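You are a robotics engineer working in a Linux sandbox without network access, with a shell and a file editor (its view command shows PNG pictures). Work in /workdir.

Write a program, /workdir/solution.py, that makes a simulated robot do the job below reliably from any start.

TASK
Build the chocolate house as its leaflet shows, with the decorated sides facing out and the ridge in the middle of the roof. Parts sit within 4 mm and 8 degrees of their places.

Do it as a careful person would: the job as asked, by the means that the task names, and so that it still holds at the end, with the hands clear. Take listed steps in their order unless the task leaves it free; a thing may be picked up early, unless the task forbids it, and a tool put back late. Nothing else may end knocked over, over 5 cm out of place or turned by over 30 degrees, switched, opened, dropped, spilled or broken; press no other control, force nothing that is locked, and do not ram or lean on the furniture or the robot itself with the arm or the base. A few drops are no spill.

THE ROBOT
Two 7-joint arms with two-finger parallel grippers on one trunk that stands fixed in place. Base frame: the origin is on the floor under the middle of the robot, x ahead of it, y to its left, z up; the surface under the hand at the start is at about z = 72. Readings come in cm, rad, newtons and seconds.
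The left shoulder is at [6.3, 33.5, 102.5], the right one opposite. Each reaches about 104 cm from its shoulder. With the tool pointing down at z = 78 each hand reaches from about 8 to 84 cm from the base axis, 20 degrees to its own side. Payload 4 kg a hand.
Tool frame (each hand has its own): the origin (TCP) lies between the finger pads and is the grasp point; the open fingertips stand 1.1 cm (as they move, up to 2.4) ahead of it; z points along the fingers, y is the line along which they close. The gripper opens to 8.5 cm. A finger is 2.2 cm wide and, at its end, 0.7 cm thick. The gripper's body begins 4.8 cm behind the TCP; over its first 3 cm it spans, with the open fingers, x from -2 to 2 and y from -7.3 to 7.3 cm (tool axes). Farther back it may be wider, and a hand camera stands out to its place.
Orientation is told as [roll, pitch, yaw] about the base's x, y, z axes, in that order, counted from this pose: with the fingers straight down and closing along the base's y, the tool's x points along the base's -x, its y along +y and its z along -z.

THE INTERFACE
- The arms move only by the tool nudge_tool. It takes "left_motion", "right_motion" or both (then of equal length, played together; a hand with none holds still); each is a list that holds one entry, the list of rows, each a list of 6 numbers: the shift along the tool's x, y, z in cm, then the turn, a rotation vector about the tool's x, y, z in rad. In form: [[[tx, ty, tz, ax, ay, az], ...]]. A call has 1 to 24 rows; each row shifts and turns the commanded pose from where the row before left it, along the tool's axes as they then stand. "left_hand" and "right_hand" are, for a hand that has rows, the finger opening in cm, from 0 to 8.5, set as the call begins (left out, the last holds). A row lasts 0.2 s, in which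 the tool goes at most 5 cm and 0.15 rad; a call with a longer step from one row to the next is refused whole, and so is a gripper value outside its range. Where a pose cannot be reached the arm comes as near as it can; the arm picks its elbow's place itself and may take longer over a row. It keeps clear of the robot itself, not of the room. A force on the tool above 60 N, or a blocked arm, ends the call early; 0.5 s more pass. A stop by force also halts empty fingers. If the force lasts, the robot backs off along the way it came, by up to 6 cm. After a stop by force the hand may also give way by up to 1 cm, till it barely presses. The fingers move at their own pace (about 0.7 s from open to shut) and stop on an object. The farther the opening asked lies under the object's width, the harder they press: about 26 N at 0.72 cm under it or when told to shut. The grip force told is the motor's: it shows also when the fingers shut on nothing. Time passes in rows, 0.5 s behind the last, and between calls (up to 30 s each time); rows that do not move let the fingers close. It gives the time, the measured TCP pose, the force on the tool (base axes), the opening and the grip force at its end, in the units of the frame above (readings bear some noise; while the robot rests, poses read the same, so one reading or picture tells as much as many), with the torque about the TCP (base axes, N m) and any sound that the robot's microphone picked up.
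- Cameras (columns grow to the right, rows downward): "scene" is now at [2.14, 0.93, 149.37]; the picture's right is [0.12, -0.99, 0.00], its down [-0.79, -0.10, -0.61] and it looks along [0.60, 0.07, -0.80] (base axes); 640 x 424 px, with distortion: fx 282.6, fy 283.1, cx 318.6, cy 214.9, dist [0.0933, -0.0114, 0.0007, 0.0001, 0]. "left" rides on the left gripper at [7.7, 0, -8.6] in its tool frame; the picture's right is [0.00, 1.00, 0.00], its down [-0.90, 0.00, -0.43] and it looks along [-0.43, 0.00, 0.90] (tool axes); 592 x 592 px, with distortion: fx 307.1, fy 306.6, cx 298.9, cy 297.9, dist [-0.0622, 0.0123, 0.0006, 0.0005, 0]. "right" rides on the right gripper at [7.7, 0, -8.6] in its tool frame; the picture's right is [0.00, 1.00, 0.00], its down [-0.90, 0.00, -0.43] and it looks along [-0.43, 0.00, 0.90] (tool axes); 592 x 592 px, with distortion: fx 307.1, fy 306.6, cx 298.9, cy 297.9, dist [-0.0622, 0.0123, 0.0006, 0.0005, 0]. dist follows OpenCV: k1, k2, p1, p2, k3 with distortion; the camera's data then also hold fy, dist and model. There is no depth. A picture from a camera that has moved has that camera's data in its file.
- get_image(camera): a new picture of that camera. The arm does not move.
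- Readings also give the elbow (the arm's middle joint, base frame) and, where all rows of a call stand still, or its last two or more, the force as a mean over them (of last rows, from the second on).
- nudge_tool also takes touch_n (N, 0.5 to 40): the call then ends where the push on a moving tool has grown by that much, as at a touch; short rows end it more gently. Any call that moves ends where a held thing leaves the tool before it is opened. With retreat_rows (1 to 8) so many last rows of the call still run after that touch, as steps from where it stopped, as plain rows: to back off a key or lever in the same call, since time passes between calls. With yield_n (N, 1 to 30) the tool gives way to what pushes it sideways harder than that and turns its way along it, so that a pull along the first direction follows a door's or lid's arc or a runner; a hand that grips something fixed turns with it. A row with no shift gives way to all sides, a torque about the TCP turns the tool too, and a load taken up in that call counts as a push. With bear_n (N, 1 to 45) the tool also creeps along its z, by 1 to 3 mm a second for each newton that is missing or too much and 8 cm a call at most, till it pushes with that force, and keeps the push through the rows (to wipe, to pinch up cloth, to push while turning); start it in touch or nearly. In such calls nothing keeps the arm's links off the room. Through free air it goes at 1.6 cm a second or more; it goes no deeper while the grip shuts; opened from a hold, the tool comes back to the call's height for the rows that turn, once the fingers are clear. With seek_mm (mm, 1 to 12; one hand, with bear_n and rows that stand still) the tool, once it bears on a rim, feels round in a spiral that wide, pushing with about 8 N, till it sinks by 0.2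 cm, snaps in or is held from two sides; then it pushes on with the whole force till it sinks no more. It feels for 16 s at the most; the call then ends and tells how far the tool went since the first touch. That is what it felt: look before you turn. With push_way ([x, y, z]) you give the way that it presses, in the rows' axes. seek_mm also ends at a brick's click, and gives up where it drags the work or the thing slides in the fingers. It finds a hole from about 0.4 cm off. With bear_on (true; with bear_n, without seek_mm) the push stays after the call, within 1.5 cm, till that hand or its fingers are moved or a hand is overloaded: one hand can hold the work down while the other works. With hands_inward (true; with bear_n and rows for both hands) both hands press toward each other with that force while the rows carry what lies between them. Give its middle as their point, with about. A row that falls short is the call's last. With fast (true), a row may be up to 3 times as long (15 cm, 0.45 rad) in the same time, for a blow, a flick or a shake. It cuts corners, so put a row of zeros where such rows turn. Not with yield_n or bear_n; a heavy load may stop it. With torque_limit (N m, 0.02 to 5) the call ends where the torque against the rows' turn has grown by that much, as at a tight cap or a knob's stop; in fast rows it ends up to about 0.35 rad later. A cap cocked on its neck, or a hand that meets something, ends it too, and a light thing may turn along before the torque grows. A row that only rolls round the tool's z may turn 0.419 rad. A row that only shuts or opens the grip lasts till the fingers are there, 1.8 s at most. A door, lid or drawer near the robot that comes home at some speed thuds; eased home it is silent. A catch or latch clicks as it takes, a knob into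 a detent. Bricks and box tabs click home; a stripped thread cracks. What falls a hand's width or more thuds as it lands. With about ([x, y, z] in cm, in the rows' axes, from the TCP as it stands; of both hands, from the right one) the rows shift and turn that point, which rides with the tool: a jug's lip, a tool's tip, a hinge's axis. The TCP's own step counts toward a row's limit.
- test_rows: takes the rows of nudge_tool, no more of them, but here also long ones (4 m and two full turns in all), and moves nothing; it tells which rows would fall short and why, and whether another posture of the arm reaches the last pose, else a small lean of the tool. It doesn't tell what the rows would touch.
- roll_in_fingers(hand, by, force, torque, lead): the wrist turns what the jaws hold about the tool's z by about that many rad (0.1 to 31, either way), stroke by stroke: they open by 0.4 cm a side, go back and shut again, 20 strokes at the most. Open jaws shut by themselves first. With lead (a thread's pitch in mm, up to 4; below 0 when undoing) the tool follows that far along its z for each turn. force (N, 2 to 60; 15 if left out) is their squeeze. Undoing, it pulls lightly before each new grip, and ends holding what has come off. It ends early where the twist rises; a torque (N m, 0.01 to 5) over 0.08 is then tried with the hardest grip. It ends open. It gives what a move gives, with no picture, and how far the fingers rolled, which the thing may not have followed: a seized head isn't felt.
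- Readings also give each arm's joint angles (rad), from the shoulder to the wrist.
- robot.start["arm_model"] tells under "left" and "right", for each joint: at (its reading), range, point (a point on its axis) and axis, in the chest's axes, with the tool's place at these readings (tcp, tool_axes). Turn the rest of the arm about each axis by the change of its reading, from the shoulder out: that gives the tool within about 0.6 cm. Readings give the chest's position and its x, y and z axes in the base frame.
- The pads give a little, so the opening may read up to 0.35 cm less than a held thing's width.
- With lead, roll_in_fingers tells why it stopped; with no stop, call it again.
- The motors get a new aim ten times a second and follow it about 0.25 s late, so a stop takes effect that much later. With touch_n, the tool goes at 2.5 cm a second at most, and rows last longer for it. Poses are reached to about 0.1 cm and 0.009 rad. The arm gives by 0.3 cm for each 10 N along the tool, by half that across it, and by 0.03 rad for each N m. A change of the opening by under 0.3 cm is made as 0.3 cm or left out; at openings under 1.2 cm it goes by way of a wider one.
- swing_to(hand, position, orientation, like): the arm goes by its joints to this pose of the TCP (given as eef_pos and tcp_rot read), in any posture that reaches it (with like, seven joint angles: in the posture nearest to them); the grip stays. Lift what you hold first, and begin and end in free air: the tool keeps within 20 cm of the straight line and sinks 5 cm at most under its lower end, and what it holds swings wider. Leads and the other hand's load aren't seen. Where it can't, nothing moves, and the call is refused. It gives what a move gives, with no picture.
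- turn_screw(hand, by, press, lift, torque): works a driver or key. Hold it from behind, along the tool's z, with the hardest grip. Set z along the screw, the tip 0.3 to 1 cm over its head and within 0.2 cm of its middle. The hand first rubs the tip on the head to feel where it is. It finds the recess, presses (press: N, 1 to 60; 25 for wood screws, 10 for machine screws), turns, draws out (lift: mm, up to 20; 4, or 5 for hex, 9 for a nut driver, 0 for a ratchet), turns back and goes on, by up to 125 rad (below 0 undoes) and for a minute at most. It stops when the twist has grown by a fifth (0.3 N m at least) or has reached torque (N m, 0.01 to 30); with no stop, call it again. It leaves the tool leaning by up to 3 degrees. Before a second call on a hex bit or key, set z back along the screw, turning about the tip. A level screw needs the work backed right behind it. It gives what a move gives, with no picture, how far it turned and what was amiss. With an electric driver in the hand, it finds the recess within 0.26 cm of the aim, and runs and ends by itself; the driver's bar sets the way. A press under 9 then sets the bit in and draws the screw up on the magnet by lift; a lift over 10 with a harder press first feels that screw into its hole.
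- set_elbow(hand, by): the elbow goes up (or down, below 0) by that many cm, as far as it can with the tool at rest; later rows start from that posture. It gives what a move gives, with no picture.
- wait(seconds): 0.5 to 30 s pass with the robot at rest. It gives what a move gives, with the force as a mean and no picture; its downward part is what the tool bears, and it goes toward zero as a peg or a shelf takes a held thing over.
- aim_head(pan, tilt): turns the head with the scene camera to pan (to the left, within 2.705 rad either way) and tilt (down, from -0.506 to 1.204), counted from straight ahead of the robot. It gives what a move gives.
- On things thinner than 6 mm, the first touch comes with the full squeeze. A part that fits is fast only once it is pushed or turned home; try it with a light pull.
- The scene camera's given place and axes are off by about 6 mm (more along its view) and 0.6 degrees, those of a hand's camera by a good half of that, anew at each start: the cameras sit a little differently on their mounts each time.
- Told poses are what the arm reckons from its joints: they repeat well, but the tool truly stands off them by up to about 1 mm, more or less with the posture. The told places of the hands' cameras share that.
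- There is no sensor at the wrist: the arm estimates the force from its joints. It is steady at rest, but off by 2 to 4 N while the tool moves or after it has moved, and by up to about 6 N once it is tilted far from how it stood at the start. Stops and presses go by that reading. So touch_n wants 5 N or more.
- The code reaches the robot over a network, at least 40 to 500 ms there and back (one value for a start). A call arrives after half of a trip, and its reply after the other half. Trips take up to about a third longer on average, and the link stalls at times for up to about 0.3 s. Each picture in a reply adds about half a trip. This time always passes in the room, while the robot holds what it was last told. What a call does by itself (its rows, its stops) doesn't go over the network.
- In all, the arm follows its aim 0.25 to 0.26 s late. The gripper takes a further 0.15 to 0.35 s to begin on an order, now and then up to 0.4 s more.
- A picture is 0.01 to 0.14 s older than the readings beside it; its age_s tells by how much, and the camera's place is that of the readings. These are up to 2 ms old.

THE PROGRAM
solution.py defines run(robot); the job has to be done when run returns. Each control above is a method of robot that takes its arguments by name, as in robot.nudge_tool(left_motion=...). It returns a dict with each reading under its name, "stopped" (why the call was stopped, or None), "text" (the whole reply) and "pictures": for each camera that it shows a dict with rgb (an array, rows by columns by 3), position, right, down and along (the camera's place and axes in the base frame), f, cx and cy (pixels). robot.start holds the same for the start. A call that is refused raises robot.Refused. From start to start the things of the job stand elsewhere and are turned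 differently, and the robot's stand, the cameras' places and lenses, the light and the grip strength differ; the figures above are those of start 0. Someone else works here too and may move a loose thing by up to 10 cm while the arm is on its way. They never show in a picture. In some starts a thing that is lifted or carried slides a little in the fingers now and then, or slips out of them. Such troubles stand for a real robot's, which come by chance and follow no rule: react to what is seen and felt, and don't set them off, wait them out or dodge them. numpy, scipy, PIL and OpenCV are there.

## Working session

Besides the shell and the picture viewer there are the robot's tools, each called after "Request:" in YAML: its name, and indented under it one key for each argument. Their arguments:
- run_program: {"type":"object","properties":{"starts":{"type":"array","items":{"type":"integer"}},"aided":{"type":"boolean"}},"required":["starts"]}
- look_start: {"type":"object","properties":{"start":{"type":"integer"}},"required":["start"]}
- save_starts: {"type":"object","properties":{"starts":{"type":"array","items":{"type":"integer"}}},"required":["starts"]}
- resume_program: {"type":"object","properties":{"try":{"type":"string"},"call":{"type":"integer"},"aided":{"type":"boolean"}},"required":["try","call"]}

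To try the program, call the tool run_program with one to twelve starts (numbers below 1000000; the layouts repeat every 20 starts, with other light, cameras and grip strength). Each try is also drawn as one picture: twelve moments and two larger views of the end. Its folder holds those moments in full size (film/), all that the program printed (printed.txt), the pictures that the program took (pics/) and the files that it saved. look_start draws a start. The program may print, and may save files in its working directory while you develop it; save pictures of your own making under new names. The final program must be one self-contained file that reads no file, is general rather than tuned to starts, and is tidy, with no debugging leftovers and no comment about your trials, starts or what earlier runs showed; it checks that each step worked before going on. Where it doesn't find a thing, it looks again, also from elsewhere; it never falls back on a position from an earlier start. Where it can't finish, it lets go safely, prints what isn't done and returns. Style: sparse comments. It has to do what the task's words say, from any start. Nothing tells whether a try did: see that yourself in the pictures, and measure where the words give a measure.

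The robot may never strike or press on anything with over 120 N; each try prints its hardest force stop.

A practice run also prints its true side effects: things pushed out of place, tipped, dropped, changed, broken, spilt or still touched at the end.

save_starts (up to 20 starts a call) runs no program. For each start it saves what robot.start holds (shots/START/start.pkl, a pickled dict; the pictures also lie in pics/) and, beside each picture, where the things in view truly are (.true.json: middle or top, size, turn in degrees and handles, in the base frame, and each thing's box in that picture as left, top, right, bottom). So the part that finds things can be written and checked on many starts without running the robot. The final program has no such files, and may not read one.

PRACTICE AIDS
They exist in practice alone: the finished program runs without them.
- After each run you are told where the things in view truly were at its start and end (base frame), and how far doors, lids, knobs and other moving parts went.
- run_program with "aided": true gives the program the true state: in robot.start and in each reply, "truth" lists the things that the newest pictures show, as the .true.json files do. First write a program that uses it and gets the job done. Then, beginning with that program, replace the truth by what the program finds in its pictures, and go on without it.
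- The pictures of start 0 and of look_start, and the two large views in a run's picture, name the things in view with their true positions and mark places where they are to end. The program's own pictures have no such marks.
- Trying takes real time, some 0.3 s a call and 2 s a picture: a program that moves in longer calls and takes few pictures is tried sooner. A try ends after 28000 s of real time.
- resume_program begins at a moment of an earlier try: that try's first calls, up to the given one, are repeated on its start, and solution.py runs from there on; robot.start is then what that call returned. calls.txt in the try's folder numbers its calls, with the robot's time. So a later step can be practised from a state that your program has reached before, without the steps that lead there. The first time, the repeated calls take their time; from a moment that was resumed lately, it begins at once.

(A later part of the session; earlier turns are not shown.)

View /workdir/v/a.png

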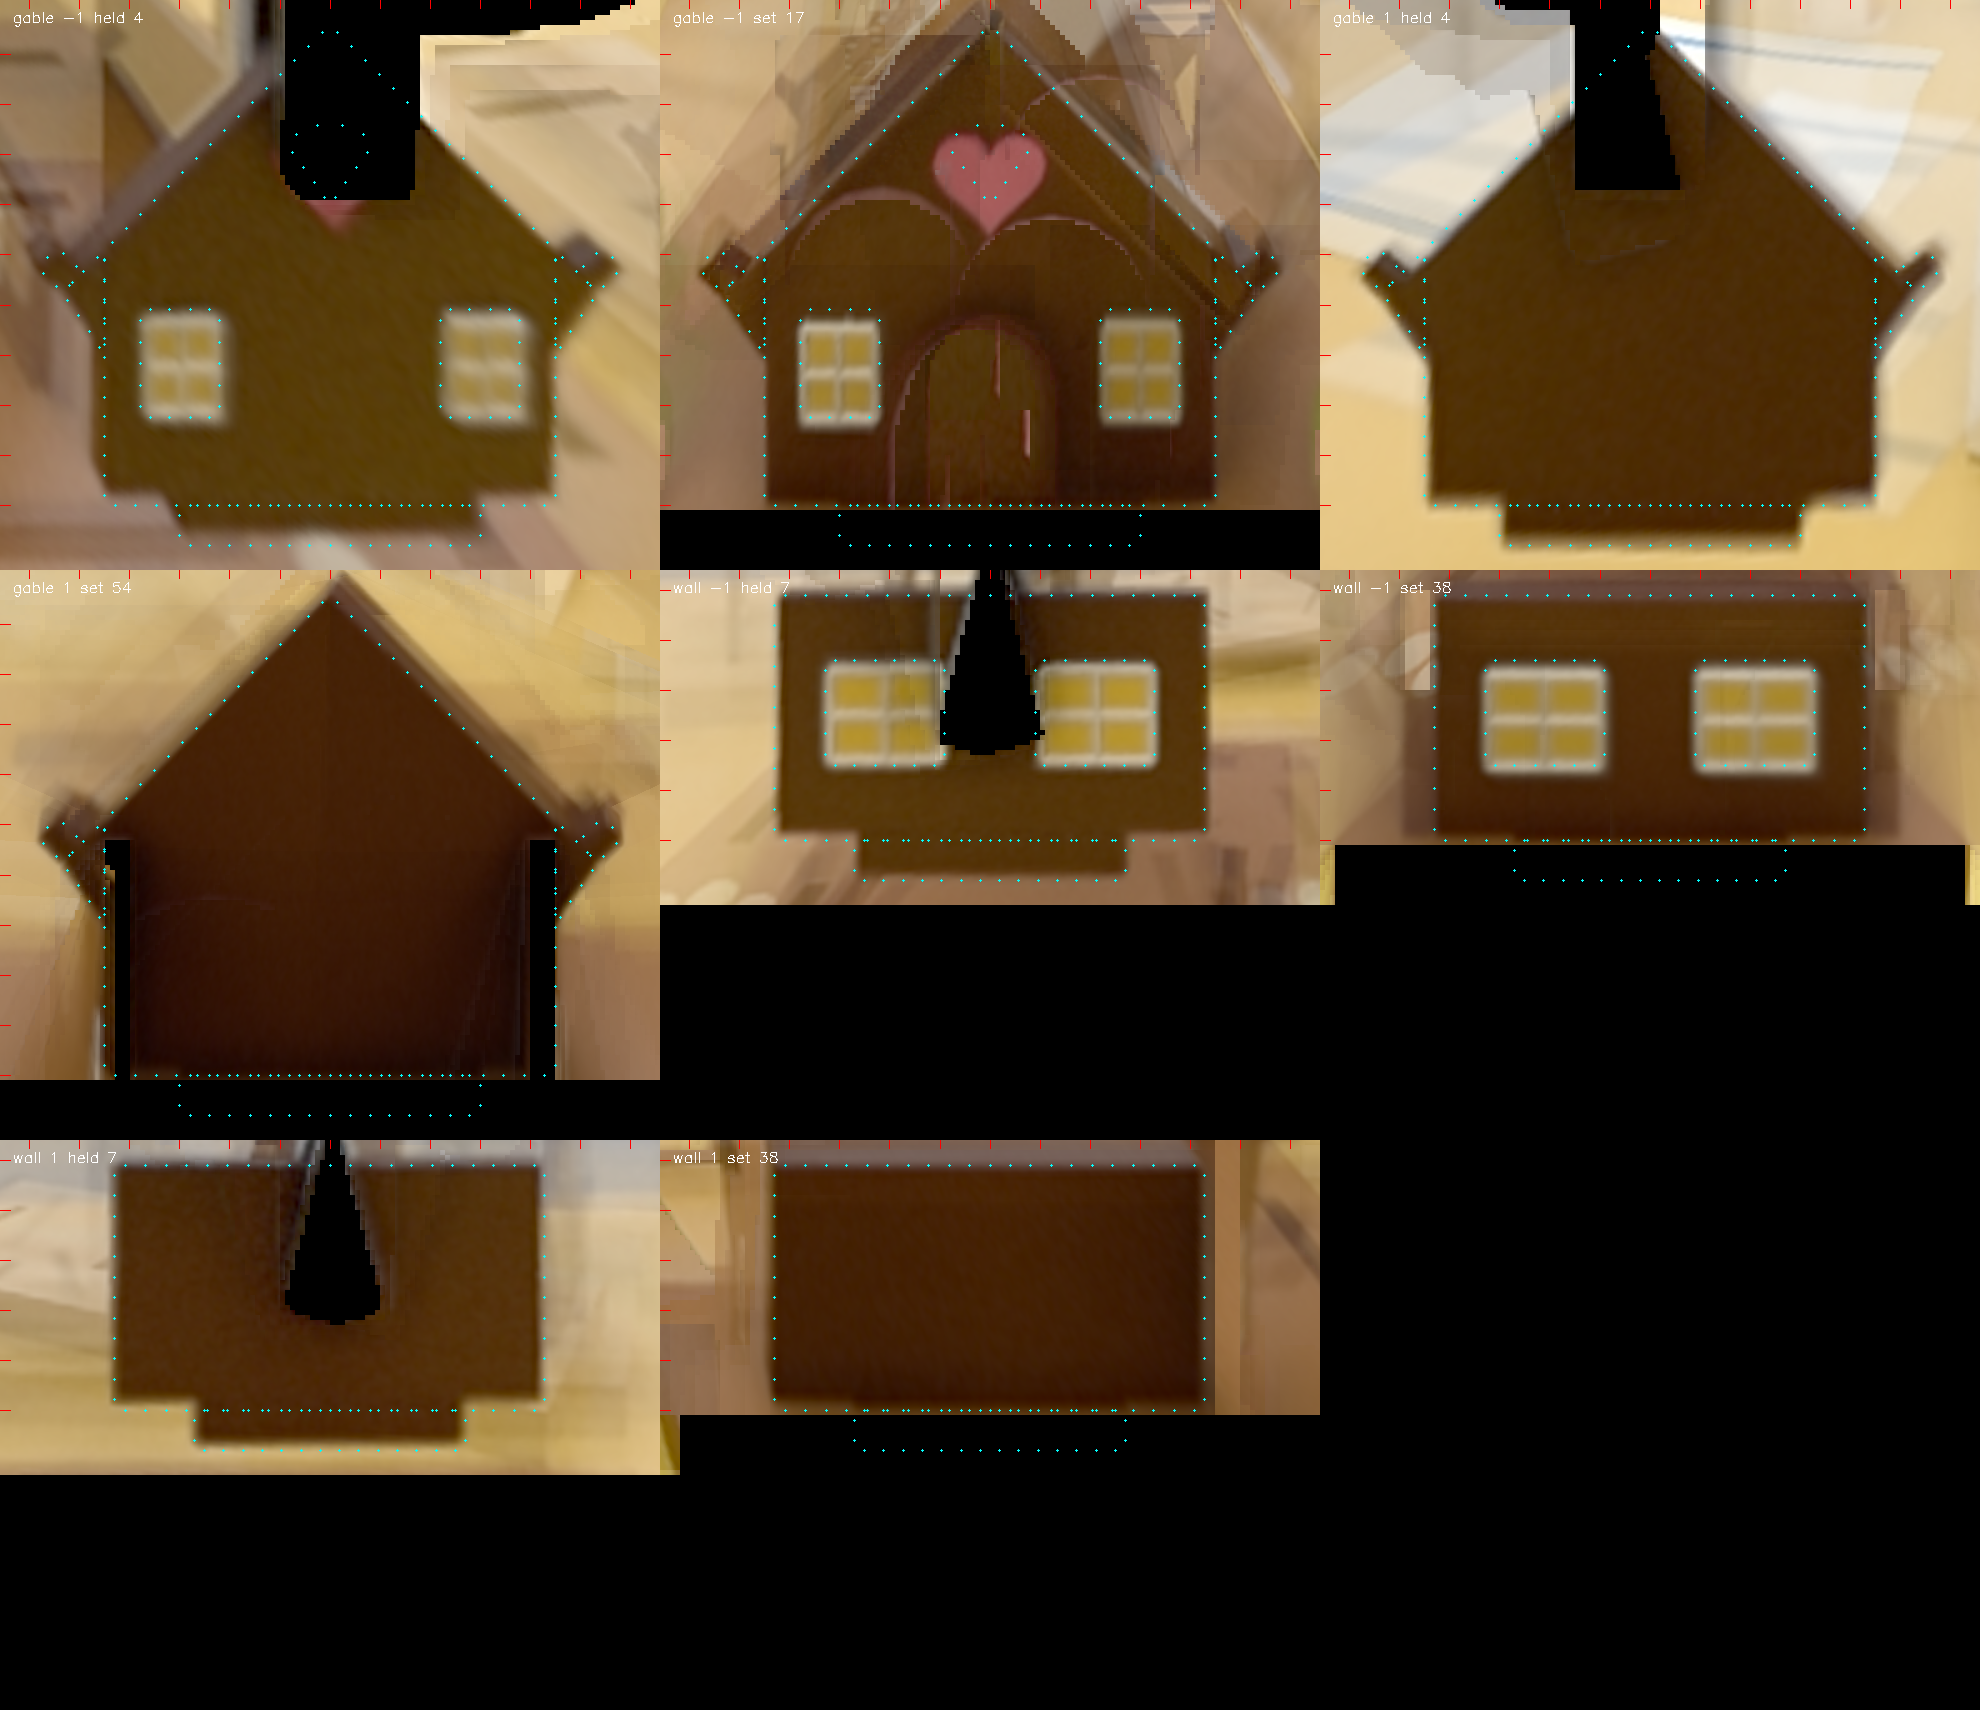

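```bash
cd /workdir && ls && wc -l src/*.py && cat src/a_geom.py
```

```text
__pycache__
all.txt
b1.py
ba0.py
cam.py
dv.py
ex2.py
ex_head.py
fake.py
fk.sh
g1.py
g10.py
g11.py
g12.py
g13.py
g14.py
g15.py
g16.py
g2.py
g3.py
g4.py
g5.py
g6.py
g7.py
g8.py
g9.py
geo.py
mk.sh
mountR0.npy
pics
runs
s1.py
shots
solution.py
src
src_v1
start0
t1.py
t2.py
t3.py
v
  361 src/a_geom.py
  316 src/b_vision.py
  130 src/c_arm.py
  266 src/d_plan.py
  528 src/e_build.py
  107 src/z_dev.py
 1708 total
"""Builds the chocolate house: finds the parts by fitting their models to the camera pictures,
plans a grip and a way for each, and sets it into its place. Lengths are in cm."""
from collections import Counter
from contextlib import suppress
from copy import copy
from functools import lru_cache
from itertools import islice, product

import cv2
import numpy as np
from numpy.linalg import inv, norm
from scipy.linalg import eigh
from scipy.ndimage import gaussian_filter, gaussian_filter1d
from scipy.optimize import least_squares
from scipy.spatial import ConvexHull
from scipy.spatial.transform import Rotation as Rot

TABLE_Z = 72.0
TAB = 0.8
X, Y, Z = np.eye(3)
DOWN = np.diag([-1.0, 1.0, -1.0])


class Trouble(Exception):
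    """A step did not work and has to be tried anew."""


class Stuck(Exception):
    """The job cannot be finished."""


# ---------------------------------------------------------------- poses

def shift(x=0.0, y=0.0, z=0.0):
    T = np.eye(4)
    T[:3, 3] = x, y, z
    return T


def frame(R, p=(0, 0, 0)):
    T = shift(*p)
    T[:3, :3] = R
    return T


def turn(axis, degrees):
    return frame(Rot.from_euler(axis, degrees, degrees=True).as_matrix())


def spot(x, y, yaw=0.0, z=0.0):
    return shift(x, y, z) @ turn("z", yaw)


def twist(v):
    return frame(cv2.Rodrigues(np.array(v[3:], float))[0], v[:3])


def untwist(T):
    return np.r_[T[:3, 3], Rot.from_matrix(T[:3, :3]).as_rotvec()]


def apply(T, P):
    return np.asarray(P, float) @ T[:3, :3].T + T[:3, 3]


def undone(poses):
    U = np.zeros_like(poses) + np.eye(4)
    U[..., :3, :3] = poses[..., :3, :3].swapaxes(-1, -2)
    U[..., :3, 3:] = -U[..., :3, :3] @ poses[..., :3, 3:]
    return U


def spread_over(poses, P):
    """The points as they lie at each of the poses."""
    return (P @ poses[:, :3, :3].transpose(0, 2, 1) + poses[:, None, :3, 3]).reshape(-1, 3)


def apart(A, B):
    """Distance and angle (degrees) between two poses."""
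    v = untwist(inv(A) @ B)
    return norm(v[:3]), np.degrees(norm(v[3:]))


def near(A, B, distance, degrees):
    return all(np.less(apart(A, B), (distance, degrees)))


def unit(V):
    return V / (norm(V, axis=-1, keepdims=True) + 1e-12)


def raised(T, height):
    return shift(z=height) @ T


def between(A, B, count):
    """So many poses on the straight way from A to B, with B as the last."""
    v = untwist(inv(A) @ B)
    return np.array([A @ twist(v * k / count) for k in range(1, count + 1)])


# ---------------------------------------------------------------- models

TABLE, DARK, MILK, BASE, SLOT, GOLD, WOOD, CREAM, GREEN, PINK, WINDOW, PAPER, ROBOT, UNKNOWN = range(14)


class Shape:
    """A union of convex solids, each given as (material, corner points)."""

    def __init__(self, solids, spacing=0.4):
        planes, points, tangents = [], [], []
        for _, V in solids:
            V = np.asarray(V, float)
            hull = ConvexHull(V)
            faces = hull.equations[np.unique(hull.equations.round(4) + 0.0, axis=0, return_index=True)[1]]
            planes.append(faces)
            V = V[hull.vertices]
            on = abs(V @ faces[:, :3].T + faces[:, 3]) < 1e-4
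            for i, j in zip(*np.nonzero(np.triu(on.astype(int) @ on.T >= 2, 1))):
                length = norm(V[j] - V[i])
                if length > 0.25:
                    n = max(1, round(length / spacing))
                    points.append(V[i] + ((np.arange(n) + 0.5) / n)[:, None] * (V[j] - V[i]))
                    tangents.append(np.tile((V[j] - V[i]) / length, (n, 1)))
        self.hulls = [(faces, np.min(V, 0), np.max(V, 0)) for faces, (_, V) in zip(planes, solids)]
        self.materials = np.array([m for m, _ in solids])
        self.planes = np.vstack(planes)
        self.owner = np.repeat(np.arange(len(planes)), [len(p) for p in planes])
        self.starts = np.searchsorted(self.owner, np.arange(len(planes)))
        self.points, self.tangents = np.vstack(points), np.vstack(tangents)
        self.corners = np.vstack([V for _, V in solids])
        self.skin = np.vstack([self.corners, self.points[::2]])
        self.low, self.high = self.corners.min(0), self.corners.max(0)
        self.centre = (self.low + self.high) / 2
        self.radius = norm(self.corners - self.centre, axis=1).max()

    def cast(self, origin, rays):
        """Depth, material and normal where each ray first meets the shape."""
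        along = rays @ self.planes[:, :3].T
        along[along == 0] = 1e-12
        t = -(self.planes[:, :3] @ origin + self.planes[:, 3]) / along
        entering = np.where(along < 0, t, -np.inf)
        enter = np.maximum.reduceat(entering, self.starts, axis=1)
        leave = np.minimum.reduceat(np.where(along > 0, t, np.inf), self.starts, axis=1)
        enter[(enter > leave) | (enter < 0.5)] = np.inf
        solid = enter.argmin(1)
        face = np.where(self.owner == solid[:, None], entering, -np.inf).argmax(1)
        return enter.min(1), self.materials[solid], self.planes[face, :3]

    def distance(self, P, limit):
        """A lower bound of the least distance of the points from the shape, up to limit."""
        P = P[((P > self.low - limit) & (P < self.high + limit)).all(1)]
        for planes, low, high in self.hulls if len(P) else []:
            boxed = np.maximum(low - P, P - high).max(1)
            near = boxed < limit
            if near.any():
                limit = min(limit, np.maximum(boxed[near], (P[near] @ planes[:, :3].T + planes[:, 3]).max(1)).min())
        return limit


def box(material, xs, ys, zs):
    return material, list(product(xs, ys, zs))


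def sheet(material, outline, ys=(-0.3, 0.3)):
    return material, [(x, y, z) for x, z in outline for y in ys]


def mirrored(outline):
    return outline + [(-x, z) for x, z in outline]


def lathe(material, profile, sides=16, x=0.0, y=0.0, squash=1.0):
    angles = np.arange(sides) * 2 * np.pi / sides
    return material, [(x + r * np.cos(a), y + squash * r * np.sin(a), z) for r, z in profile for a in angles]


def slot(x, y, length, width=0.7):
    return box(SLOT, (x - length / 2, x + length / 2), (y - width / 2, y + width / 2), (-0.01, 0.003))


def tab(material, length):
    return box(material, (-length / 2, length / 2), (-0.3, 0.3), (-TAB, 0))


def windows(x, half, zs):
    return [box(WINDOW, (s * x - half, s * x + half), (-0.33, -0.29), zs) for s in (-1, 1)]


# A board's origin is the middle of its top. A part's origin is the middle of the line on which it
# stands; its decorated side faces -y.
HOUSE_Y, APEX, EAVE = 2.0, 9.6, 4.95
SHAPES = {
    "base": Shape(
        [box(BASE, (-10.3, 10.3), (-8.3, 8.3), (-1.4, 0)), box(GOLD, (-11.3, 11.3), (-9.3, 9.3), (-1.7, -1.4)),
         slot(0, 6.7, 6.1), slot(0, -2.7, 6.1), slot(0, -3.85, 2.1)]
        + [s for k in (-1, 1) for s in (slot(k * 4.2, 2, 0.7, 5.5), slot(k * 8.2, -2.6, 1.3, 1.3),
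                                        slot(k * 5.2, -6.9, 4.1))]
        + [lathe(CREAM, [(0.8, 0), (0.8, 0.06)], 12, x, y, 0.67) for x, y in ((0.3, -5), (-0.3, -6.2), (0.3, -7.4))]),
    "wall holder": Shape([box(WOOD, (-6.5, 6.5), (-13, 13), (-1.6, 0)), slot(0, 10.5, 6.1), slot(0, 3.5, 6.1),
                          slot(0, -3.5, 5.5), slot(0, -10.5, 5.5)]),
    "roof holder": Shape([box(WOOD, (-7.5, 7.5), (-14, 14), (-1.6, 0)), slot(0, 11, 12.1), slot(0, 4.5, 12.1),
                          slot(4.8, -1.4, 2.1), slot(-3.2, -1.4, 4.1), slot(-3.2, -6.6, 4.1),
                          slot(5.2, -8.5, 1.3, 1.3), slot(-2.5, -12.2, 1.3, 1.3)]),
    "wall": Shape([sheet(DARK, mirrored([(4.3, 0), (4.3, 4.9)])), tab(DARK, 5.4)] + windows(2.1, 1.2, (1.5, 3.6))),
    "gable": Shape(
        [sheet(DARK, mirrored([(4.5, 0), (4.5, 5.1)]) + [(0, APEX)]), tab(DARK, 6.0),
         sheet(PINK, mirrored([(0.85, 7.2), (0.5, 7.6)]) + [(0, 6.0)], (-0.33, -0.29))]
        + [sheet(DARK, [(k * x, z) for x, z in outline]) for k in (-1, 1) for outline in (
            [(4.5, 3.0), (5.35, 4.25), (4.5, 5.1)], [(5.35, 4.25), (5.85, 4.75), (5.45, 5.15), (EAVE, APEX - EAVE)])]
        + windows(3.0, 0.8, (1.75, 3.9))),
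    "door": Shape([sheet(PINK, mirrored([(1.4, 0)] + [(1.4 * np.cos(a), 2.9 + 1.4 * np.sin(a))
                                                      for a in np.radians([0, 20, 40, 60, 80])])), tab(PINK, 2.0),
                   sheet(CREAM, mirrored([(0.55, 3.35), (0.35, 3.65)]) + [(0, 2.6)], (-0.33, -0.29))]),
    "roof slab": Shape([box(MILK, (-6, 6), (-0.3, 0.3), (-TAB, 6.1))]
                       + [(MILK, [(k * x, y, z) for x, y in ((3.87, 0.3), (4.35, 0.3), (4.0, 0.8), (3.87, 0.8))
                                  for z in (0.3, 4.4)]) for k in (-1, 1)]),
    "ridge": Shape([sheet(CREAM, [(0, 1.55), (0, 2.02), (k * 1.94, 0.08), (k * 1.9, 0), (k * 1.55, 0)], (-6, 6))
                    for k in (-1, 1)]
                   + [sheet(DARK, [(0, 1.9), (k, 1.0), (k, 4.1), (0, 4.1)], (-1, 1)) for k in (-1, 1)]
                   + [box(CREAM, (-1.12, 1.12), (-1.12, 1.12), (4.1, 4.4))]),
    "tree": Shape([(DARK, [(x * r, y * r, z) for x, y in product((-1, 1), repeat=2)
                           for r, z in ((0.45, -TAB), (0.6, -0.6), (0.6, 0.8))]),
                   lathe(GREEN, [(1.8, 0.7), (1.8, 1.55), (1.25, 2.6)]),
                   lathe(GREEN, [(1.45, 2.6), (1.45, 3.4), (0.8, 4.55)]),
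                   lathe(GREEN, [(1.05, 4.55), (1.05, 5.12), (0.1, 6.5)])], 0.3),
    "fence": Shape([sheet(CREAM, mirrored([(3.1, 0), (3.1, 0.86)])), tab(CREAM, 4.0),
                    box(CREAM, (-2.6, 2.6), (-0.2, 0.2), (1.55, 1.9))]
                   + [sheet(CREAM, [(x + u, z) for u, z in mirrored([(0.45, 0.86), (0.45, 2.5)]) + [(0, 3.0)]])
                      for x in (-2.6, -1.3, 0, 1.3, 2.6)]),
    "leaflet": Shape([(PAPER, [(x, y, z) for x in (-21, 21) for y, z in ((-9.65, 0), (-0.1, 26.5), (9.65, 0))])], 1.0),
}
STOCK = {
    "wall holder": [("wall", 0, -10.5), ("wall", 0, -3.5), ("gable", 0, 3.5), ("gable", 0, 10.5)],
    "roof holder": [("roof slab", 0, 4.5), ("roof slab", 0, 11), ("door", 4.8, -1.4), ("fence", -3.2, -1.4),
                    ("fence", -3.2, -6.6), ("tree", 5.2, -8.5), ("tree", -2.5, -12.2)],
}
TAB_LENGTH = {"wall": 5.4, "gable": 6.0, "roof slab": 12.0, "door": 2.0, "fence": 4.0}
SYMMETRY = {"tree": (0, 90, 180, 270), "fence": (0, 180), "ridge": (0, 180)}

# The steps of the leaflet, with the places of the parts on the base.
ON_ROOF = shift(0, -EAVE, APEX - EAVE) @ turn("x", -45) @ shift(0, -0.3, TAB)
STEPS = [
    ("wall", [spot(4.2, HOUSE_Y, 90), spot(-4.2, HOUSE_Y, -90)]),
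    ("gable", [spot(0, 6.7, 180), spot(0, -2.7)]),
    ("door", [spot(0, -3.85)]),
    ("roof slab", [spot(0, HOUSE_Y, yaw) @ ON_ROOF for yaw in (90, -90)]),
    ("ridge", [spot(0, HOUSE_Y, 0, APEX + 0.6 * np.sqrt(2) - 1.55)]),
    ("tree", [spot(8.2, -2.6), spot(-8.2, -2.6)]),
    ("fence", [spot(5.2, -6.9), spot(-5.2, -6.9)]),
]
PLACES = [(name, T) for name, poses in STEPS for T in poses]


def propped(degrees):
    """A slab turned up from the roof by so much, with its lower edge still in the gables' hooks."""
    return shift(0, 0.3, 0.6 * np.sin(np.radians(degrees)) - TAB) @ turn("x", degrees) @ shift(0, -0.3, TAB)


def lying(name):
    """The ways in which a thing can lie on a flat top, with its middle over the origin."""
    shape = SHAPES[name]
    turns = {"tree": [turn("x", 101)], "ridge": [turn("y", a) for a in (0, 101, 180)]}.get(
        name, [turn("x", 90), turn("x", -90)] if name in TAB_LENGTH else [np.eye(4)])
    return [shift(*-apply(T, shape.centre)[:2], -apply(T, shape.corners)[:, 2].min()) @ T for T in turns]


def fingertip(opening):
    """How far the fingertips stand ahead of the TCP."""
    return np.sqrt(5.715 ** 2 - (opening / 2 - 0.49) ** 2) - 3.2


@lru_cache(maxsize=None)
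def gripper(opening):
    y, z = opening / 2, fingertip(opening)
    elbow = (6.0 + 0.08 * opening, -5.4 - 0.26 * opening)
    links = [
        (1.1, [(y, z), (y + 0.7, z), (y, z - 3.75), (y + 0.7, z - 3.75)]),
        (0.75, [(y + 0.7, z - 0.6), (y + 1.3, z - 0.7), (y + 0.7, z - 3.9), (y + 1.5, z - 3.9)]),
        (1.6, [(y + 0.1, z - 3.95), (y + 1.9, z - 3.95), (y + 3.2, z - 5.0), (y + 2.6, z - 6.0), (y + 0.1, z - 5.3)]),
        (1.95, [(y + 0.1, z - 5.0), (y + 1.5, z - 5.0), (0.6, -7.7), (2.0, -8.3)]),
        (1.9, [(y + 2.0, z - 5.6), (y + 3.2, z - 5.0), (elbow[0] + 0.6, elbow[1]), (elbow[0], elbow[1] - 1.0),
               (elbow[0] - 0.8, elbow[1])]),
        (0.6, [(3.0, -8.0), (3.0, -9.5), (elbow[0], elbow[1] - 0.8), (elbow[0] - 1.2, elbow[1] + 1.0)])]
    solids = [(ROBOT, [(x, k * v, w) for x in (-half, half) for v, w in outline]) for half, outline in links for k in (-1, 1)]
    solids += [lathe(ROBOT, [(2.2, -6.4), (3.9, -8.0), (3.9, -14.5)], 10, squash=1.1),
               box(ROBOT, (-2.0, 2.0), (-2.6, 2.6), (-8.0, -5.2)),
               box(ROBOT, (-6.3, -3.0), (-1.6, 1.6), (-11.5, -6.3)),
               sheet(ROBOT, [(6.2, -9.3), (9.2, -7.9), (10.7, -11.0), (7.6, -12.4), (3.7, -12.6)], (-1.6, 1.6)),
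               lathe(ROBOT, [(4.6, -14.5), (4.6, -35.0)], 8),
               box(ROBOT, (0, 8.0), (-5.0, 5.0), (-19.0, -14.0))]
    return Shape(solids, 0.6)


class Thing:
    """Something with a pose relative to what carries it."""

    def __init__(self, name, local, parent=None, shape=None, berth=0.0):
        self.name, self.local, self.parent = name, local, parent
        self.shape = shape or SHAPES.get(name)
        self.berth, self.lost = berth, False

    @property
    def pose(self):
        return self.local if self.parent is None else self.parent.pose @ self.local

    def set_down(self, pose):
        """The thing lies at the pose from now on, on a spot of the table of its own."""
        self.parent = Thing("spot", spot(*apply(pose, self.shape.centre)[:2], z=TABLE_Z))
        self.local = inv(self.parent.local) @ pose

    @property
    def loose(self):
        return self.root.name == "spot"

    @property
    def root(self):
        return self if self.parent is None else self.parent.root

    @property
    def middle(self):
        return apply(self.pose, self.shape.centre)

    def rides_on(self, other):
        return self is other or (self.parent is not None and self.parent.rides_on(other))


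def trace(bodies, origin, rays):
    """What each ray meets among the (shape, pose) bodies: index, depth, material and normal."""
    depth = np.where(rays[:, 2] < -0.02, (TABLE_Z - origin[2]) / np.minimum(rays[:, 2], -0.02), 1e4)
    material = np.where(depth < 1e4, TABLE, UNKNOWN)
    index, normal = np.full(len(rays), -1), np.tile(Z, (len(rays), 1))
    for k, (shape, T) in enumerate(bodies):
        to = apply(T, shape.centre) - origin
        near = np.nonzero(to @ to - np.maximum(rays @ to, 0) ** 2 < shape.radius ** 2)[0]
        for i in np.array_split(near, len(near) // 4000 + 1) if len(near) else []:
            t, m, n = shape.cast(apply(inv(T), origin), rays[i] @ T[:3, :3])
            hit = t < depth[i]
            i = i[hit]
            depth[i], material[i], index[i], normal[i] = t[hit], m[hit], k, n[hit] @ T[:3, :3].T
    return index, depth, material, normal


def gap(a, poses, b, B, limit):
    """The least clearance, up to limit, between shape a at any of the poses and shape b at pose B."""
    T = inv(B) @ np.reshape(poses, (-1, 4, 4))
    centres = spread_over(T, a.centre[None])
    T = T[norm(centres - centres.clip(b.low, b.high), axis=1) < a.radius + limit]
    if not len(T):
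        return limit
    return min(b.distance(spread_over(T, a.skin), limit), a.distance(spread_over(undone(T), b.skin), limit))


def clearance(bodies, obstacles, limit):
    """The least clearance, up to limit, of the (shape, poses) bodies from the table and the obstacles."""
    for shape, poses in bodies:
        limit = min(limit, spread_over(np.reshape(poses, (-1, 4, 4)), shape.corners)[:, 2].min() - TABLE_Z)
        for thing in obstacles:
            if limit > 0:
                limit = gap(shape, poses, thing.shape, thing.pose, limit + thing.berth) - thing.berth
    return limit
```

```bash
cd /workdir && cat src/b_vision.py
```

```text
# ---------------------------------------------------------------- seeing

# The colours of each material where it faces up and where it stands upright or lies in shadow.
LIT, SHADED = np.array([
    [(200, 155, 68), (135, 98, 28)], [(52, 29, 15), (38, 18, 2)], [(125, 78, 42), (70, 36, 2)],
    [(128, 80, 45), (68, 36, 2)], [(50, 26, 5), (35, 18, 2)], [(195, 160, 55), (125, 95, 15)],
    [(168, 137, 98), (105, 70, 16)], [(222, 214, 188), (105, 88, 55)], [(88, 113, 20), (62, 72, 8)],
    [(205, 115, 130), (110, 40, 35)], [(215, 185, 105), (125, 97, 40)], [(205, 202, 192), (150, 143, 125)],
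    [(18, 16, 12), (22, 17, 8)], [(100, 100, 100), (100, 100, 100)]], float).swapaxes(0, 1)
GAMMA = 1.3


def shaded(material, normal):
    return SHADED[material] + (LIT - SHADED)[material] * np.clip(normal[..., 2:], 0, 1)


class Picture:
    """A picture with its camera; mount and slack are the corrections of the camera's told pose."""

    def __init__(self, data, mount=None):
        self.rgb = np.asarray(data["rgb"], np.float32)
        self.focal = np.array([data["f"], data.get("fy", data["f"])])
        self.centre = np.array([data["cx"], data["cy"]])
        self.dist = np.array(data.get("dist", [0] * 5), float)
        axes = Rot.from_matrix(np.array([data["right"], data["down"], data["along"]]).T).as_matrix()
        self.told = frame(axes, data["position"])
        self.mount = mount or Thing("mount", np.eye(4))
        self.slack = Thing("slack", np.eye(4))

    @property
    def pose(self):
        return self.told @ self.mount.local @ self.slack.local

    def project(self, P):
        T = self.pose
        C = (P - T[:3, 3]) @ T[:3, :3]
        x, y = np.moveaxis(np.clip(C[..., :2] / np.maximum(C[..., 2:], 1e-3), -1.6, 1.6), -1, 0)
        k1, k2, p1, p2, k3 = self.dist
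        r = x * x + y * y
        g = 1 + r * (k1 + r * (k2 + r * k3))
        return np.stack([x * g + 2 * p1 * x * y + p2 * (r + 2 * x * x),
                         y * g + p1 * (r + 2 * y * y) + 2 * p2 * x * y], -1) * self.focal + self.centre

    def rays(self, pixels):
        xy = cv2.undistortPoints(((pixels - self.centre) / self.focal).reshape(-1, 1, 2), np.eye(3), self.dist)[:, 0]
        return unit(np.c_[xy, np.ones(len(xy))] @ self.pose[:3, :3].T)

    def shows(self, pixels, margin=3):
        return ((pixels > margin) & (pixels < np.array(self.rgb.shape[1::-1]) - 1 - margin)).all(-1)

    def sample(self, pixels):
        return cv2.remap(self.rgb, pixels.astype(np.float32), None, cv2.INTER_CUBIC, borderMode=cv2.BORDER_REPLICATE)


class Edges:
    """The points of the things' outlines that a picture should show, and how well each offset across them fits."""

    STEP = 0.25

    def __init__(self, picture, things, scene):
        self.picture, self.things = picture, things
        self.local = np.vstack([t.shape.points for t in things])
        self.which = np.repeat(np.arange(len(things)), [len(t.shape.points) for t in things])
        P = self.points()
        pixels = picture.project(P)
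        along = picture.project(P + 0.01 * np.vstack([t.shape.tangents @ t.pose[:3, :3].T for t in things])) - pixels
        eye = picture.pose[:3, 3]
        distance = norm(P - eye, axis=1)
        self.normal = unit(along)[:, ::-1] * (1, -1)
        keep = picture.shows(pixels, 5) & (norm(along, axis=1) * distance > 0.003 * picture.focal[0])
        keep[0] |= not keep.any()
        pixels, distance = pixels[keep], distance[keep]
        self.select(keep)
        probes = pixels + np.array([-1.0, 1.0, -5.0, 5.0])[:, None, None] * self.normal
        index, depth, material, normal = (a.reshape(4, -1, *a.shape[1:]) for a in trace(
            [(t.shape, t.pose) for t in scene], eye, picture.rays(probes)))
        own = np.array([scene.index(t) for t in things])[self.which]
        on_edge = ((index[:2] == own) & (abs(depth[:2] - distance) < 0.15 + 0.012 * distance)).any(0)
        colour = shaded(material, normal)
        contrast = colour[1] - colour[0]
        keep = (on_edge & (depth[:2].min(0) > distance - 0.3 - 0.02 * distance) & (material < ROBOT).all(0)
                & (material[0] != material[1]) & picture.shows(pixels, 5))
        self.select(keep)
        self.pixels, self.contrast = pixels[keep], unit(contrast[keep])

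    def select(self, keep):
        self.local, self.which, self.normal = self.local[keep], self.which[keep], self.normal[keep]

    def points(self):
        T = np.array([t.pose for t in self.things])[self.which]
        return np.einsum("nij,nj->ni", T[:, :3, :3], self.local) + T[:, :3, 3]

    def offsets(self):
        return ((self.picture.project(self.points()) - self.pixels) * self.normal).sum(1)

    def strength(self, reach):
        """The colour step per pixel at the offsets -reach..reach, counted as far as it goes the expected way."""
        if not len(self.pixels):
            return np.zeros((0, round(2 * reach / self.STEP) + 1))
        s = np.arange(-reach - 2, reach + 2.01, self.STEP)
        line = self.pixels[:, None] + s[:, None] * self.normal[:, None]
        side = self.normal[:, None, ::-1] * (1, -1)
        profile = sum(self.picture.sample(line + k * side) for k in (-1, 0, 1)) / 3
        light = (np.maximum(profile, 0) / 255) ** GAMMA
        step = gaussian_filter1d(light, 0.6 / self.STEP, axis=1, order=1)[:, 8:-8] / self.STEP
        agree = (unit(np.gradient(profile, axis=1)[:, 8:-8]) * self.contrast[:, None]).sum(2)
        level = np.maximum(light.mean((1, 2)), 0.003) ** (1 / GAMMA)
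        slope = 255 / GAMMA * level ** (1 - GAMMA) / (0.5 + 1.3 * level)
        return norm(step, axis=2) * np.clip(0.6 + 0.6 * agree, 0.1, 1) * slope[:, None]

    def measure(self, reach):
        """The offset of the best edge near each point, and its strength."""
        S = self.strength(reach)
        peak = np.zeros_like(S)
        peak[:, 1:-1] = S[:, 1:-1] * (S[:, 1:-1] >= S[:, :-2]) * (S[:, 1:-1] > S[:, 2:])
        s = np.linspace(-reach, reach, S.shape[1])
        k = (peak / (1 + (1.5 * s / reach) ** 2)).argmax(1).clip(1, len(s) - 2)
        i = np.arange(len(k))
        a, b, c = S[i, k - 1], S[i, k], S[i, k + 1]
        return s[k] + self.STEP * np.clip((a - c) / (2 * (a - 2 * b + c) - 1e-9), -1, 1), peak[i, k]


def spread(xyz, degrees):
    return np.r_[np.broadcast_to(xyz, 3), np.radians(np.broadcast_to(degrees, 3))] + 1e-6


def fit(pictures, things, scene, free, search=None, reaches=(5, 3, 2, 2)):
    """Moves the free nodes (node: spread of its pose) till the things' edges lie on those in the pictures.
    Returns, for each thing, the share of its edge points that were found, and their number."""
    nodes, start = list(free), [n.local for n in free]
    sigma = np.concatenate([free[n] for n in nodes])

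    def set_to(x):
        for k, node in enumerate(nodes):
            node.local = start[k] @ twist((x * sigma)[6 * k:6 * k + 6])

    def linearise(x):
        set_to(x)
        edges = [Edges(p, things, scene) for p in pictures]
        J = np.zeros((sum(len(e.pixels) for e in edges), len(x)))
        for k in np.nonzero(sigma > 2e-6)[0]:
            set_to(x + 0.01 * np.eye(len(x))[k])
            J[:, k] = np.concatenate([e.offsets() for e in edges]) / 0.01
        set_to(x)
        return edges, J

    x = np.zeros(len(sigma))
    if search:
        edges, J = linearise(x)
        x = coarse_search(edges, J, np.repeat([n in search for n in nodes], 6))
    for reach in reaches:
        edges, J = linearise(x)
        offset, strength = (np.concatenate(a) for a in zip(*[e.measure(reach) for e in edges]))
        trust = np.clip((strength - 2) / 10, 0, 1) / 0.6 ** 2
        step = np.zeros(len(x))
        for scale in (reach / 2, reach / 3, reach / 4, reach / 4, reach / 5):
            w = trust / (1 + ((offset - J @ step) / scale) ** 2) ** 2
            step = np.linalg.solve((J.T * w) @ J + np.eye(len(x)), (J.T * w) @ offset - x)
        x = x + step
    set_to(x)
    found = (abs(offset - J @ step) < 1.0) & (strength > 3)
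    which = np.concatenate([e.which for e in edges])
    return {t: (found[which == k].sum(), (which == k).sum()) for k, t in enumerate(things)}


def share(found):
    hits, total = np.sum(list(found.values()), 0)
    return hits / (total + 8)


def agreement(pictures, part, scene):
    """How well the pictures bear out the part's pose, from 0 to 1. Half of it is the share of its edge points found,
    half the share of those that tell about the motion that is borne out least."""
    rows, found = [], []
    for picture in pictures:
        edges = Edges(picture, [part], scene)
        P = edges.points()
        slope = np.stack([((picture.project(P + 0.01 * a) - edges.pixels) * edges.normal).sum(1) for a in (X, Y, Z)], 1)
        allowed = np.clip(8 * norm(slope, axis=1), 1, 2)
        rows.append(10 * np.c_[slope, np.cross(P - part.middle, slope) / 3] / allowed[:, None])
        offset, strength = edges.measure(3)
        found.append((abs(offset) < allowed) & (strength > 3))
    J, found = np.vstack(rows), np.concatenate(found)
    weakest = eigh((J.T * found) @ J + 1.2 * np.eye(6), J.T @ J + 2 * np.eye(6), eigvals_only=True)[0]
    return ((found.sum() + 5) / (len(found) + 10) + weakest) / 2


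def refit(pictures, part, node, scene, close, wide):
    """Fits the part by moving the node that carries it: within the close spread, unless a search within one of the
    wide ones agrees clearly better. Returns the agreement."""
    slacks = {p.slack: spread(0.07, 0) for p in pictures[1:]}
    start, results = {n: n.local for n in (node, *slacks)}, []
    for reach in (None, *wide):
        if reach is not None:
            fit(pictures, [part], scene, {node: reach}, [node], (5,))
        fit(pictures, [part], scene, {node: close if reach is None else np.maximum(close, reach / 3), **slacks}, None, (3, 2, 2))
        agrees = agreement(pictures, part, scene)
        results.append((agrees - 0.08 * (reach is not None), agrees, node.local))
        for n in start:
            n.local = start[n]
        if agrees > 0.78:
            break
    _, agrees, node.local = max(results, key=lambda r: r[0])
    return agrees


def coarse_search(edges, J, active):
    """The linearised pose change, within about three spreads, that puts most points on edges."""
    if not len(J):
        return np.zeros(J.shape[1])
    reach = int(np.clip(3 * np.percentile(norm(J[:, active], axis=1), 90), 6, 60))
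    S = np.vstack([e.strength(reach) for e in edges])
    pick = np.linspace(0, len(J) - 1, min(len(J), 400)).astype(int)
    S, J = (S / (S + 10))[pick], J[pick]
    rng = np.random.default_rng(0)
    tries, width, blur = np.zeros((1, J.shape[1])), 1.4, reach / 10
    for count in (4000, 1500, 1500, 1000, 1000, 600):
        field = gaussian_filter1d(S, max(blur, 0.7) / Edges.STEP, axis=1)
        field = np.pad(field - field.mean(1, keepdims=True), ((0, 0), (1, 1)))
        tries = np.vstack([tries, tries[rng.integers(len(tries), size=count)]
                           + rng.normal(size=(count, J.shape[1])) * width * active])
        k = np.rint((tries @ J.T + reach) / Edges.STEP + 1).astype(int).clip(0, field.shape[1] - 1)
        score = field[np.arange(len(J)), k].mean(1) - 0.001 * (tries ** 2).sum(1)
        tries = tries[np.argsort(-score)[:max(5, count // 100)]]
        width, blur = min(width * 0.55, 0.4), blur * 0.6
    return tries[0]



def tone(rgb):
    """Brightness and two hues of the colours, in units of their usual scatter."""
    r, g, b = np.moveaxis(np.log(np.maximum(rgb, 0) + 20), -1, 0)
    return np.stack([(r + g) / 0.36, (r - g) / 0.045, (g - b) / 0.17], -1)


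def likelihood(tones, material, normal):
    off, shadow = tones - tone(shaded(material, normal)), 0.3 * (tone(LIT) - tone(SHADED))[material]
    stretch = 1 + (shadow ** 2).sum(-1)
    return 0.07 / np.sqrt(stretch) / (1 + ((off ** 2).sum(-1) - (off * shadow).sum(-1) ** 2 / stretch) / 5) ** 4


class Colours:
    """Tells how much better a picture's colours fit the scene with one more thing in it."""

    def __init__(self, picture, scene):
        self.picture, self.eye = picture, picture.pose[:3, 3]
        rgb = cv2.GaussianBlur(picture.rgb, (0, 0), 0.7)
        rows, columns = np.indices(rgb.shape[:2])
        grid = np.stack([columns, rows], -1)[::3, ::3] + 1.0
        _, self.depth, material, normal = (a.reshape(*grid.shape[:2], *a.shape[1:])[rows // 3, columns // 3] for a in trace(
            [(t.shape, t.pose) for t in scene], self.eye, picture.rays(grid)))
        table = (material == TABLE) & (norm((tone(rgb) - tone(LIT[TABLE])) / (3.5, 2, 2), axis=-1) < 1)
        if table.sum() > 200:
            rgb = rgb * (LIT[TABLE] / np.median(rgb[table], 0))[[0, 1, 1]]
        self.tones = tone(rgb)
        cells = tuple(np.moveaxis((self.tones - self.tones.min((0, 1))).astype(int), -1, 0))
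        counts = np.zeros([c.max() + 1 for c in cells])
        np.add.at(counts, cells, 1 / rows.size)
        glare = (material == TABLE) * np.clip((rgb[..., 1] - 195) / 30, 0, 1)
        self.plain = (0.3 * gaussian_filter(counts, 0.7)[cells] + 0.0005 + 0.02 * glare
                      + 0.7 * likelihood(self.tones, material, normal) * (material < ROBOT))

    def scorer(self, bodies, pose, count):
        """A function that rates poses, near the given one, of the (shape, local pose) bodies."""
        corners = np.vstack([apply(pose @ T, shape.corners) for shape, T in bodies]) - self.eye
        ahead = unit(corners.mean(0))
        axes = np.linalg.svd(corners - np.outer(corners @ ahead, ahead))[2][:2]
        flat = corners @ axes.T / np.maximum(corners @ ahead, 3)[:, None]
        cell = np.sqrt(np.ptp(flat, axis=0).prod() / count)
        grid = np.array(list(product(*(np.arange(a + cell / 2, b + cell / 2, cell) for a, b in zip(flat.min(0), flat.max(0))))))
        rays = unit(ahead + grid @ axes)
        hits = trace([(shape, pose @ T) for shape, T in bodies], self.eye, rays)
        rays, _, depth, material, normal = (a[hits[0] >= 0] for a in (rays, *hits))
        points, facing = apply(inv(pose), self.eye + rays * depth[:, None]), normal @ pose[:3, :3]
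        area = (cell * depth) ** 2 / np.maximum(0.15, -(rays * normal).sum(1))

        def score(poses):
            turned = poses[:, :3, :3].transpose(0, 2, 1)
            P, N = points @ turned + poses[:, None, :3, 3], facing @ turned
            pixels, distance = self.picture.project(P), norm(P - self.eye, axis=2)
            shown = self.picture.shows(pixels, 0)
            at = tuple(np.moveaxis(np.rint(pixels * shown[..., None]).astype(int)[..., ::-1], -1, 0))
            weight = area * np.maximum(0, ((self.eye - P) * N).sum(2)) / distance * (shown & (distance < self.depth[at] + 1))
            gain = np.log(0.12 + 0.88 * likelihood(self.tones[at], material, normal) / self.plain[at])
            return (weight * np.minimum(gain, 2.5) * ((self.eye[2] - TABLE_Z) / distance) ** 2).sum(1)

        return score


def scan(views, bodies, groups, sway):
    """The poses at which the bodies best explain the colours, with their scores. The search begins with the groups
    of like-turned poses and then lets the best of them sway by about so much."""
    def rate(pose, count):
        scorers = [view.scorer(bodies, pose, count) for view in views]
        return lambda poses: sum(score(poses) for score in scorers)

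    found = []
    for poses in groups:
        scores = rate(poses[len(poses) // 2], 120)(poses)
        found += [(scores[k], poses[k]) for k in np.argsort(-scores)[:12]]
    centre, best, rng = bodies[0][0].centre, [], np.random.default_rng(0)
    for _, T in sorted(found, key=lambda f: -f[0]):
        if len(best) < 10 and not any(near(T @ shift(*centre), B @ shift(*centre), 4, 40) for B in best):
            best.append(T)
    found = []
    for T in best:
        for count, width in ((300, 1), (300, 0.7), (800, 0.4), (1500, 0.2)):
            score = rate(T, count)
            for _ in range(3):
                pivot = shift(*apply(T, centre))
                tries = np.array([T] + [pivot @ twist(v) @ inv(pivot) @ T for v in rng.normal(size=(40, 6)) * sway * width])
                scores = score(tries)
                T = tries[scores.argmax()]
        found.append((scores.max(), T))
    return sorted(found, key=lambda f: -f[0])
```

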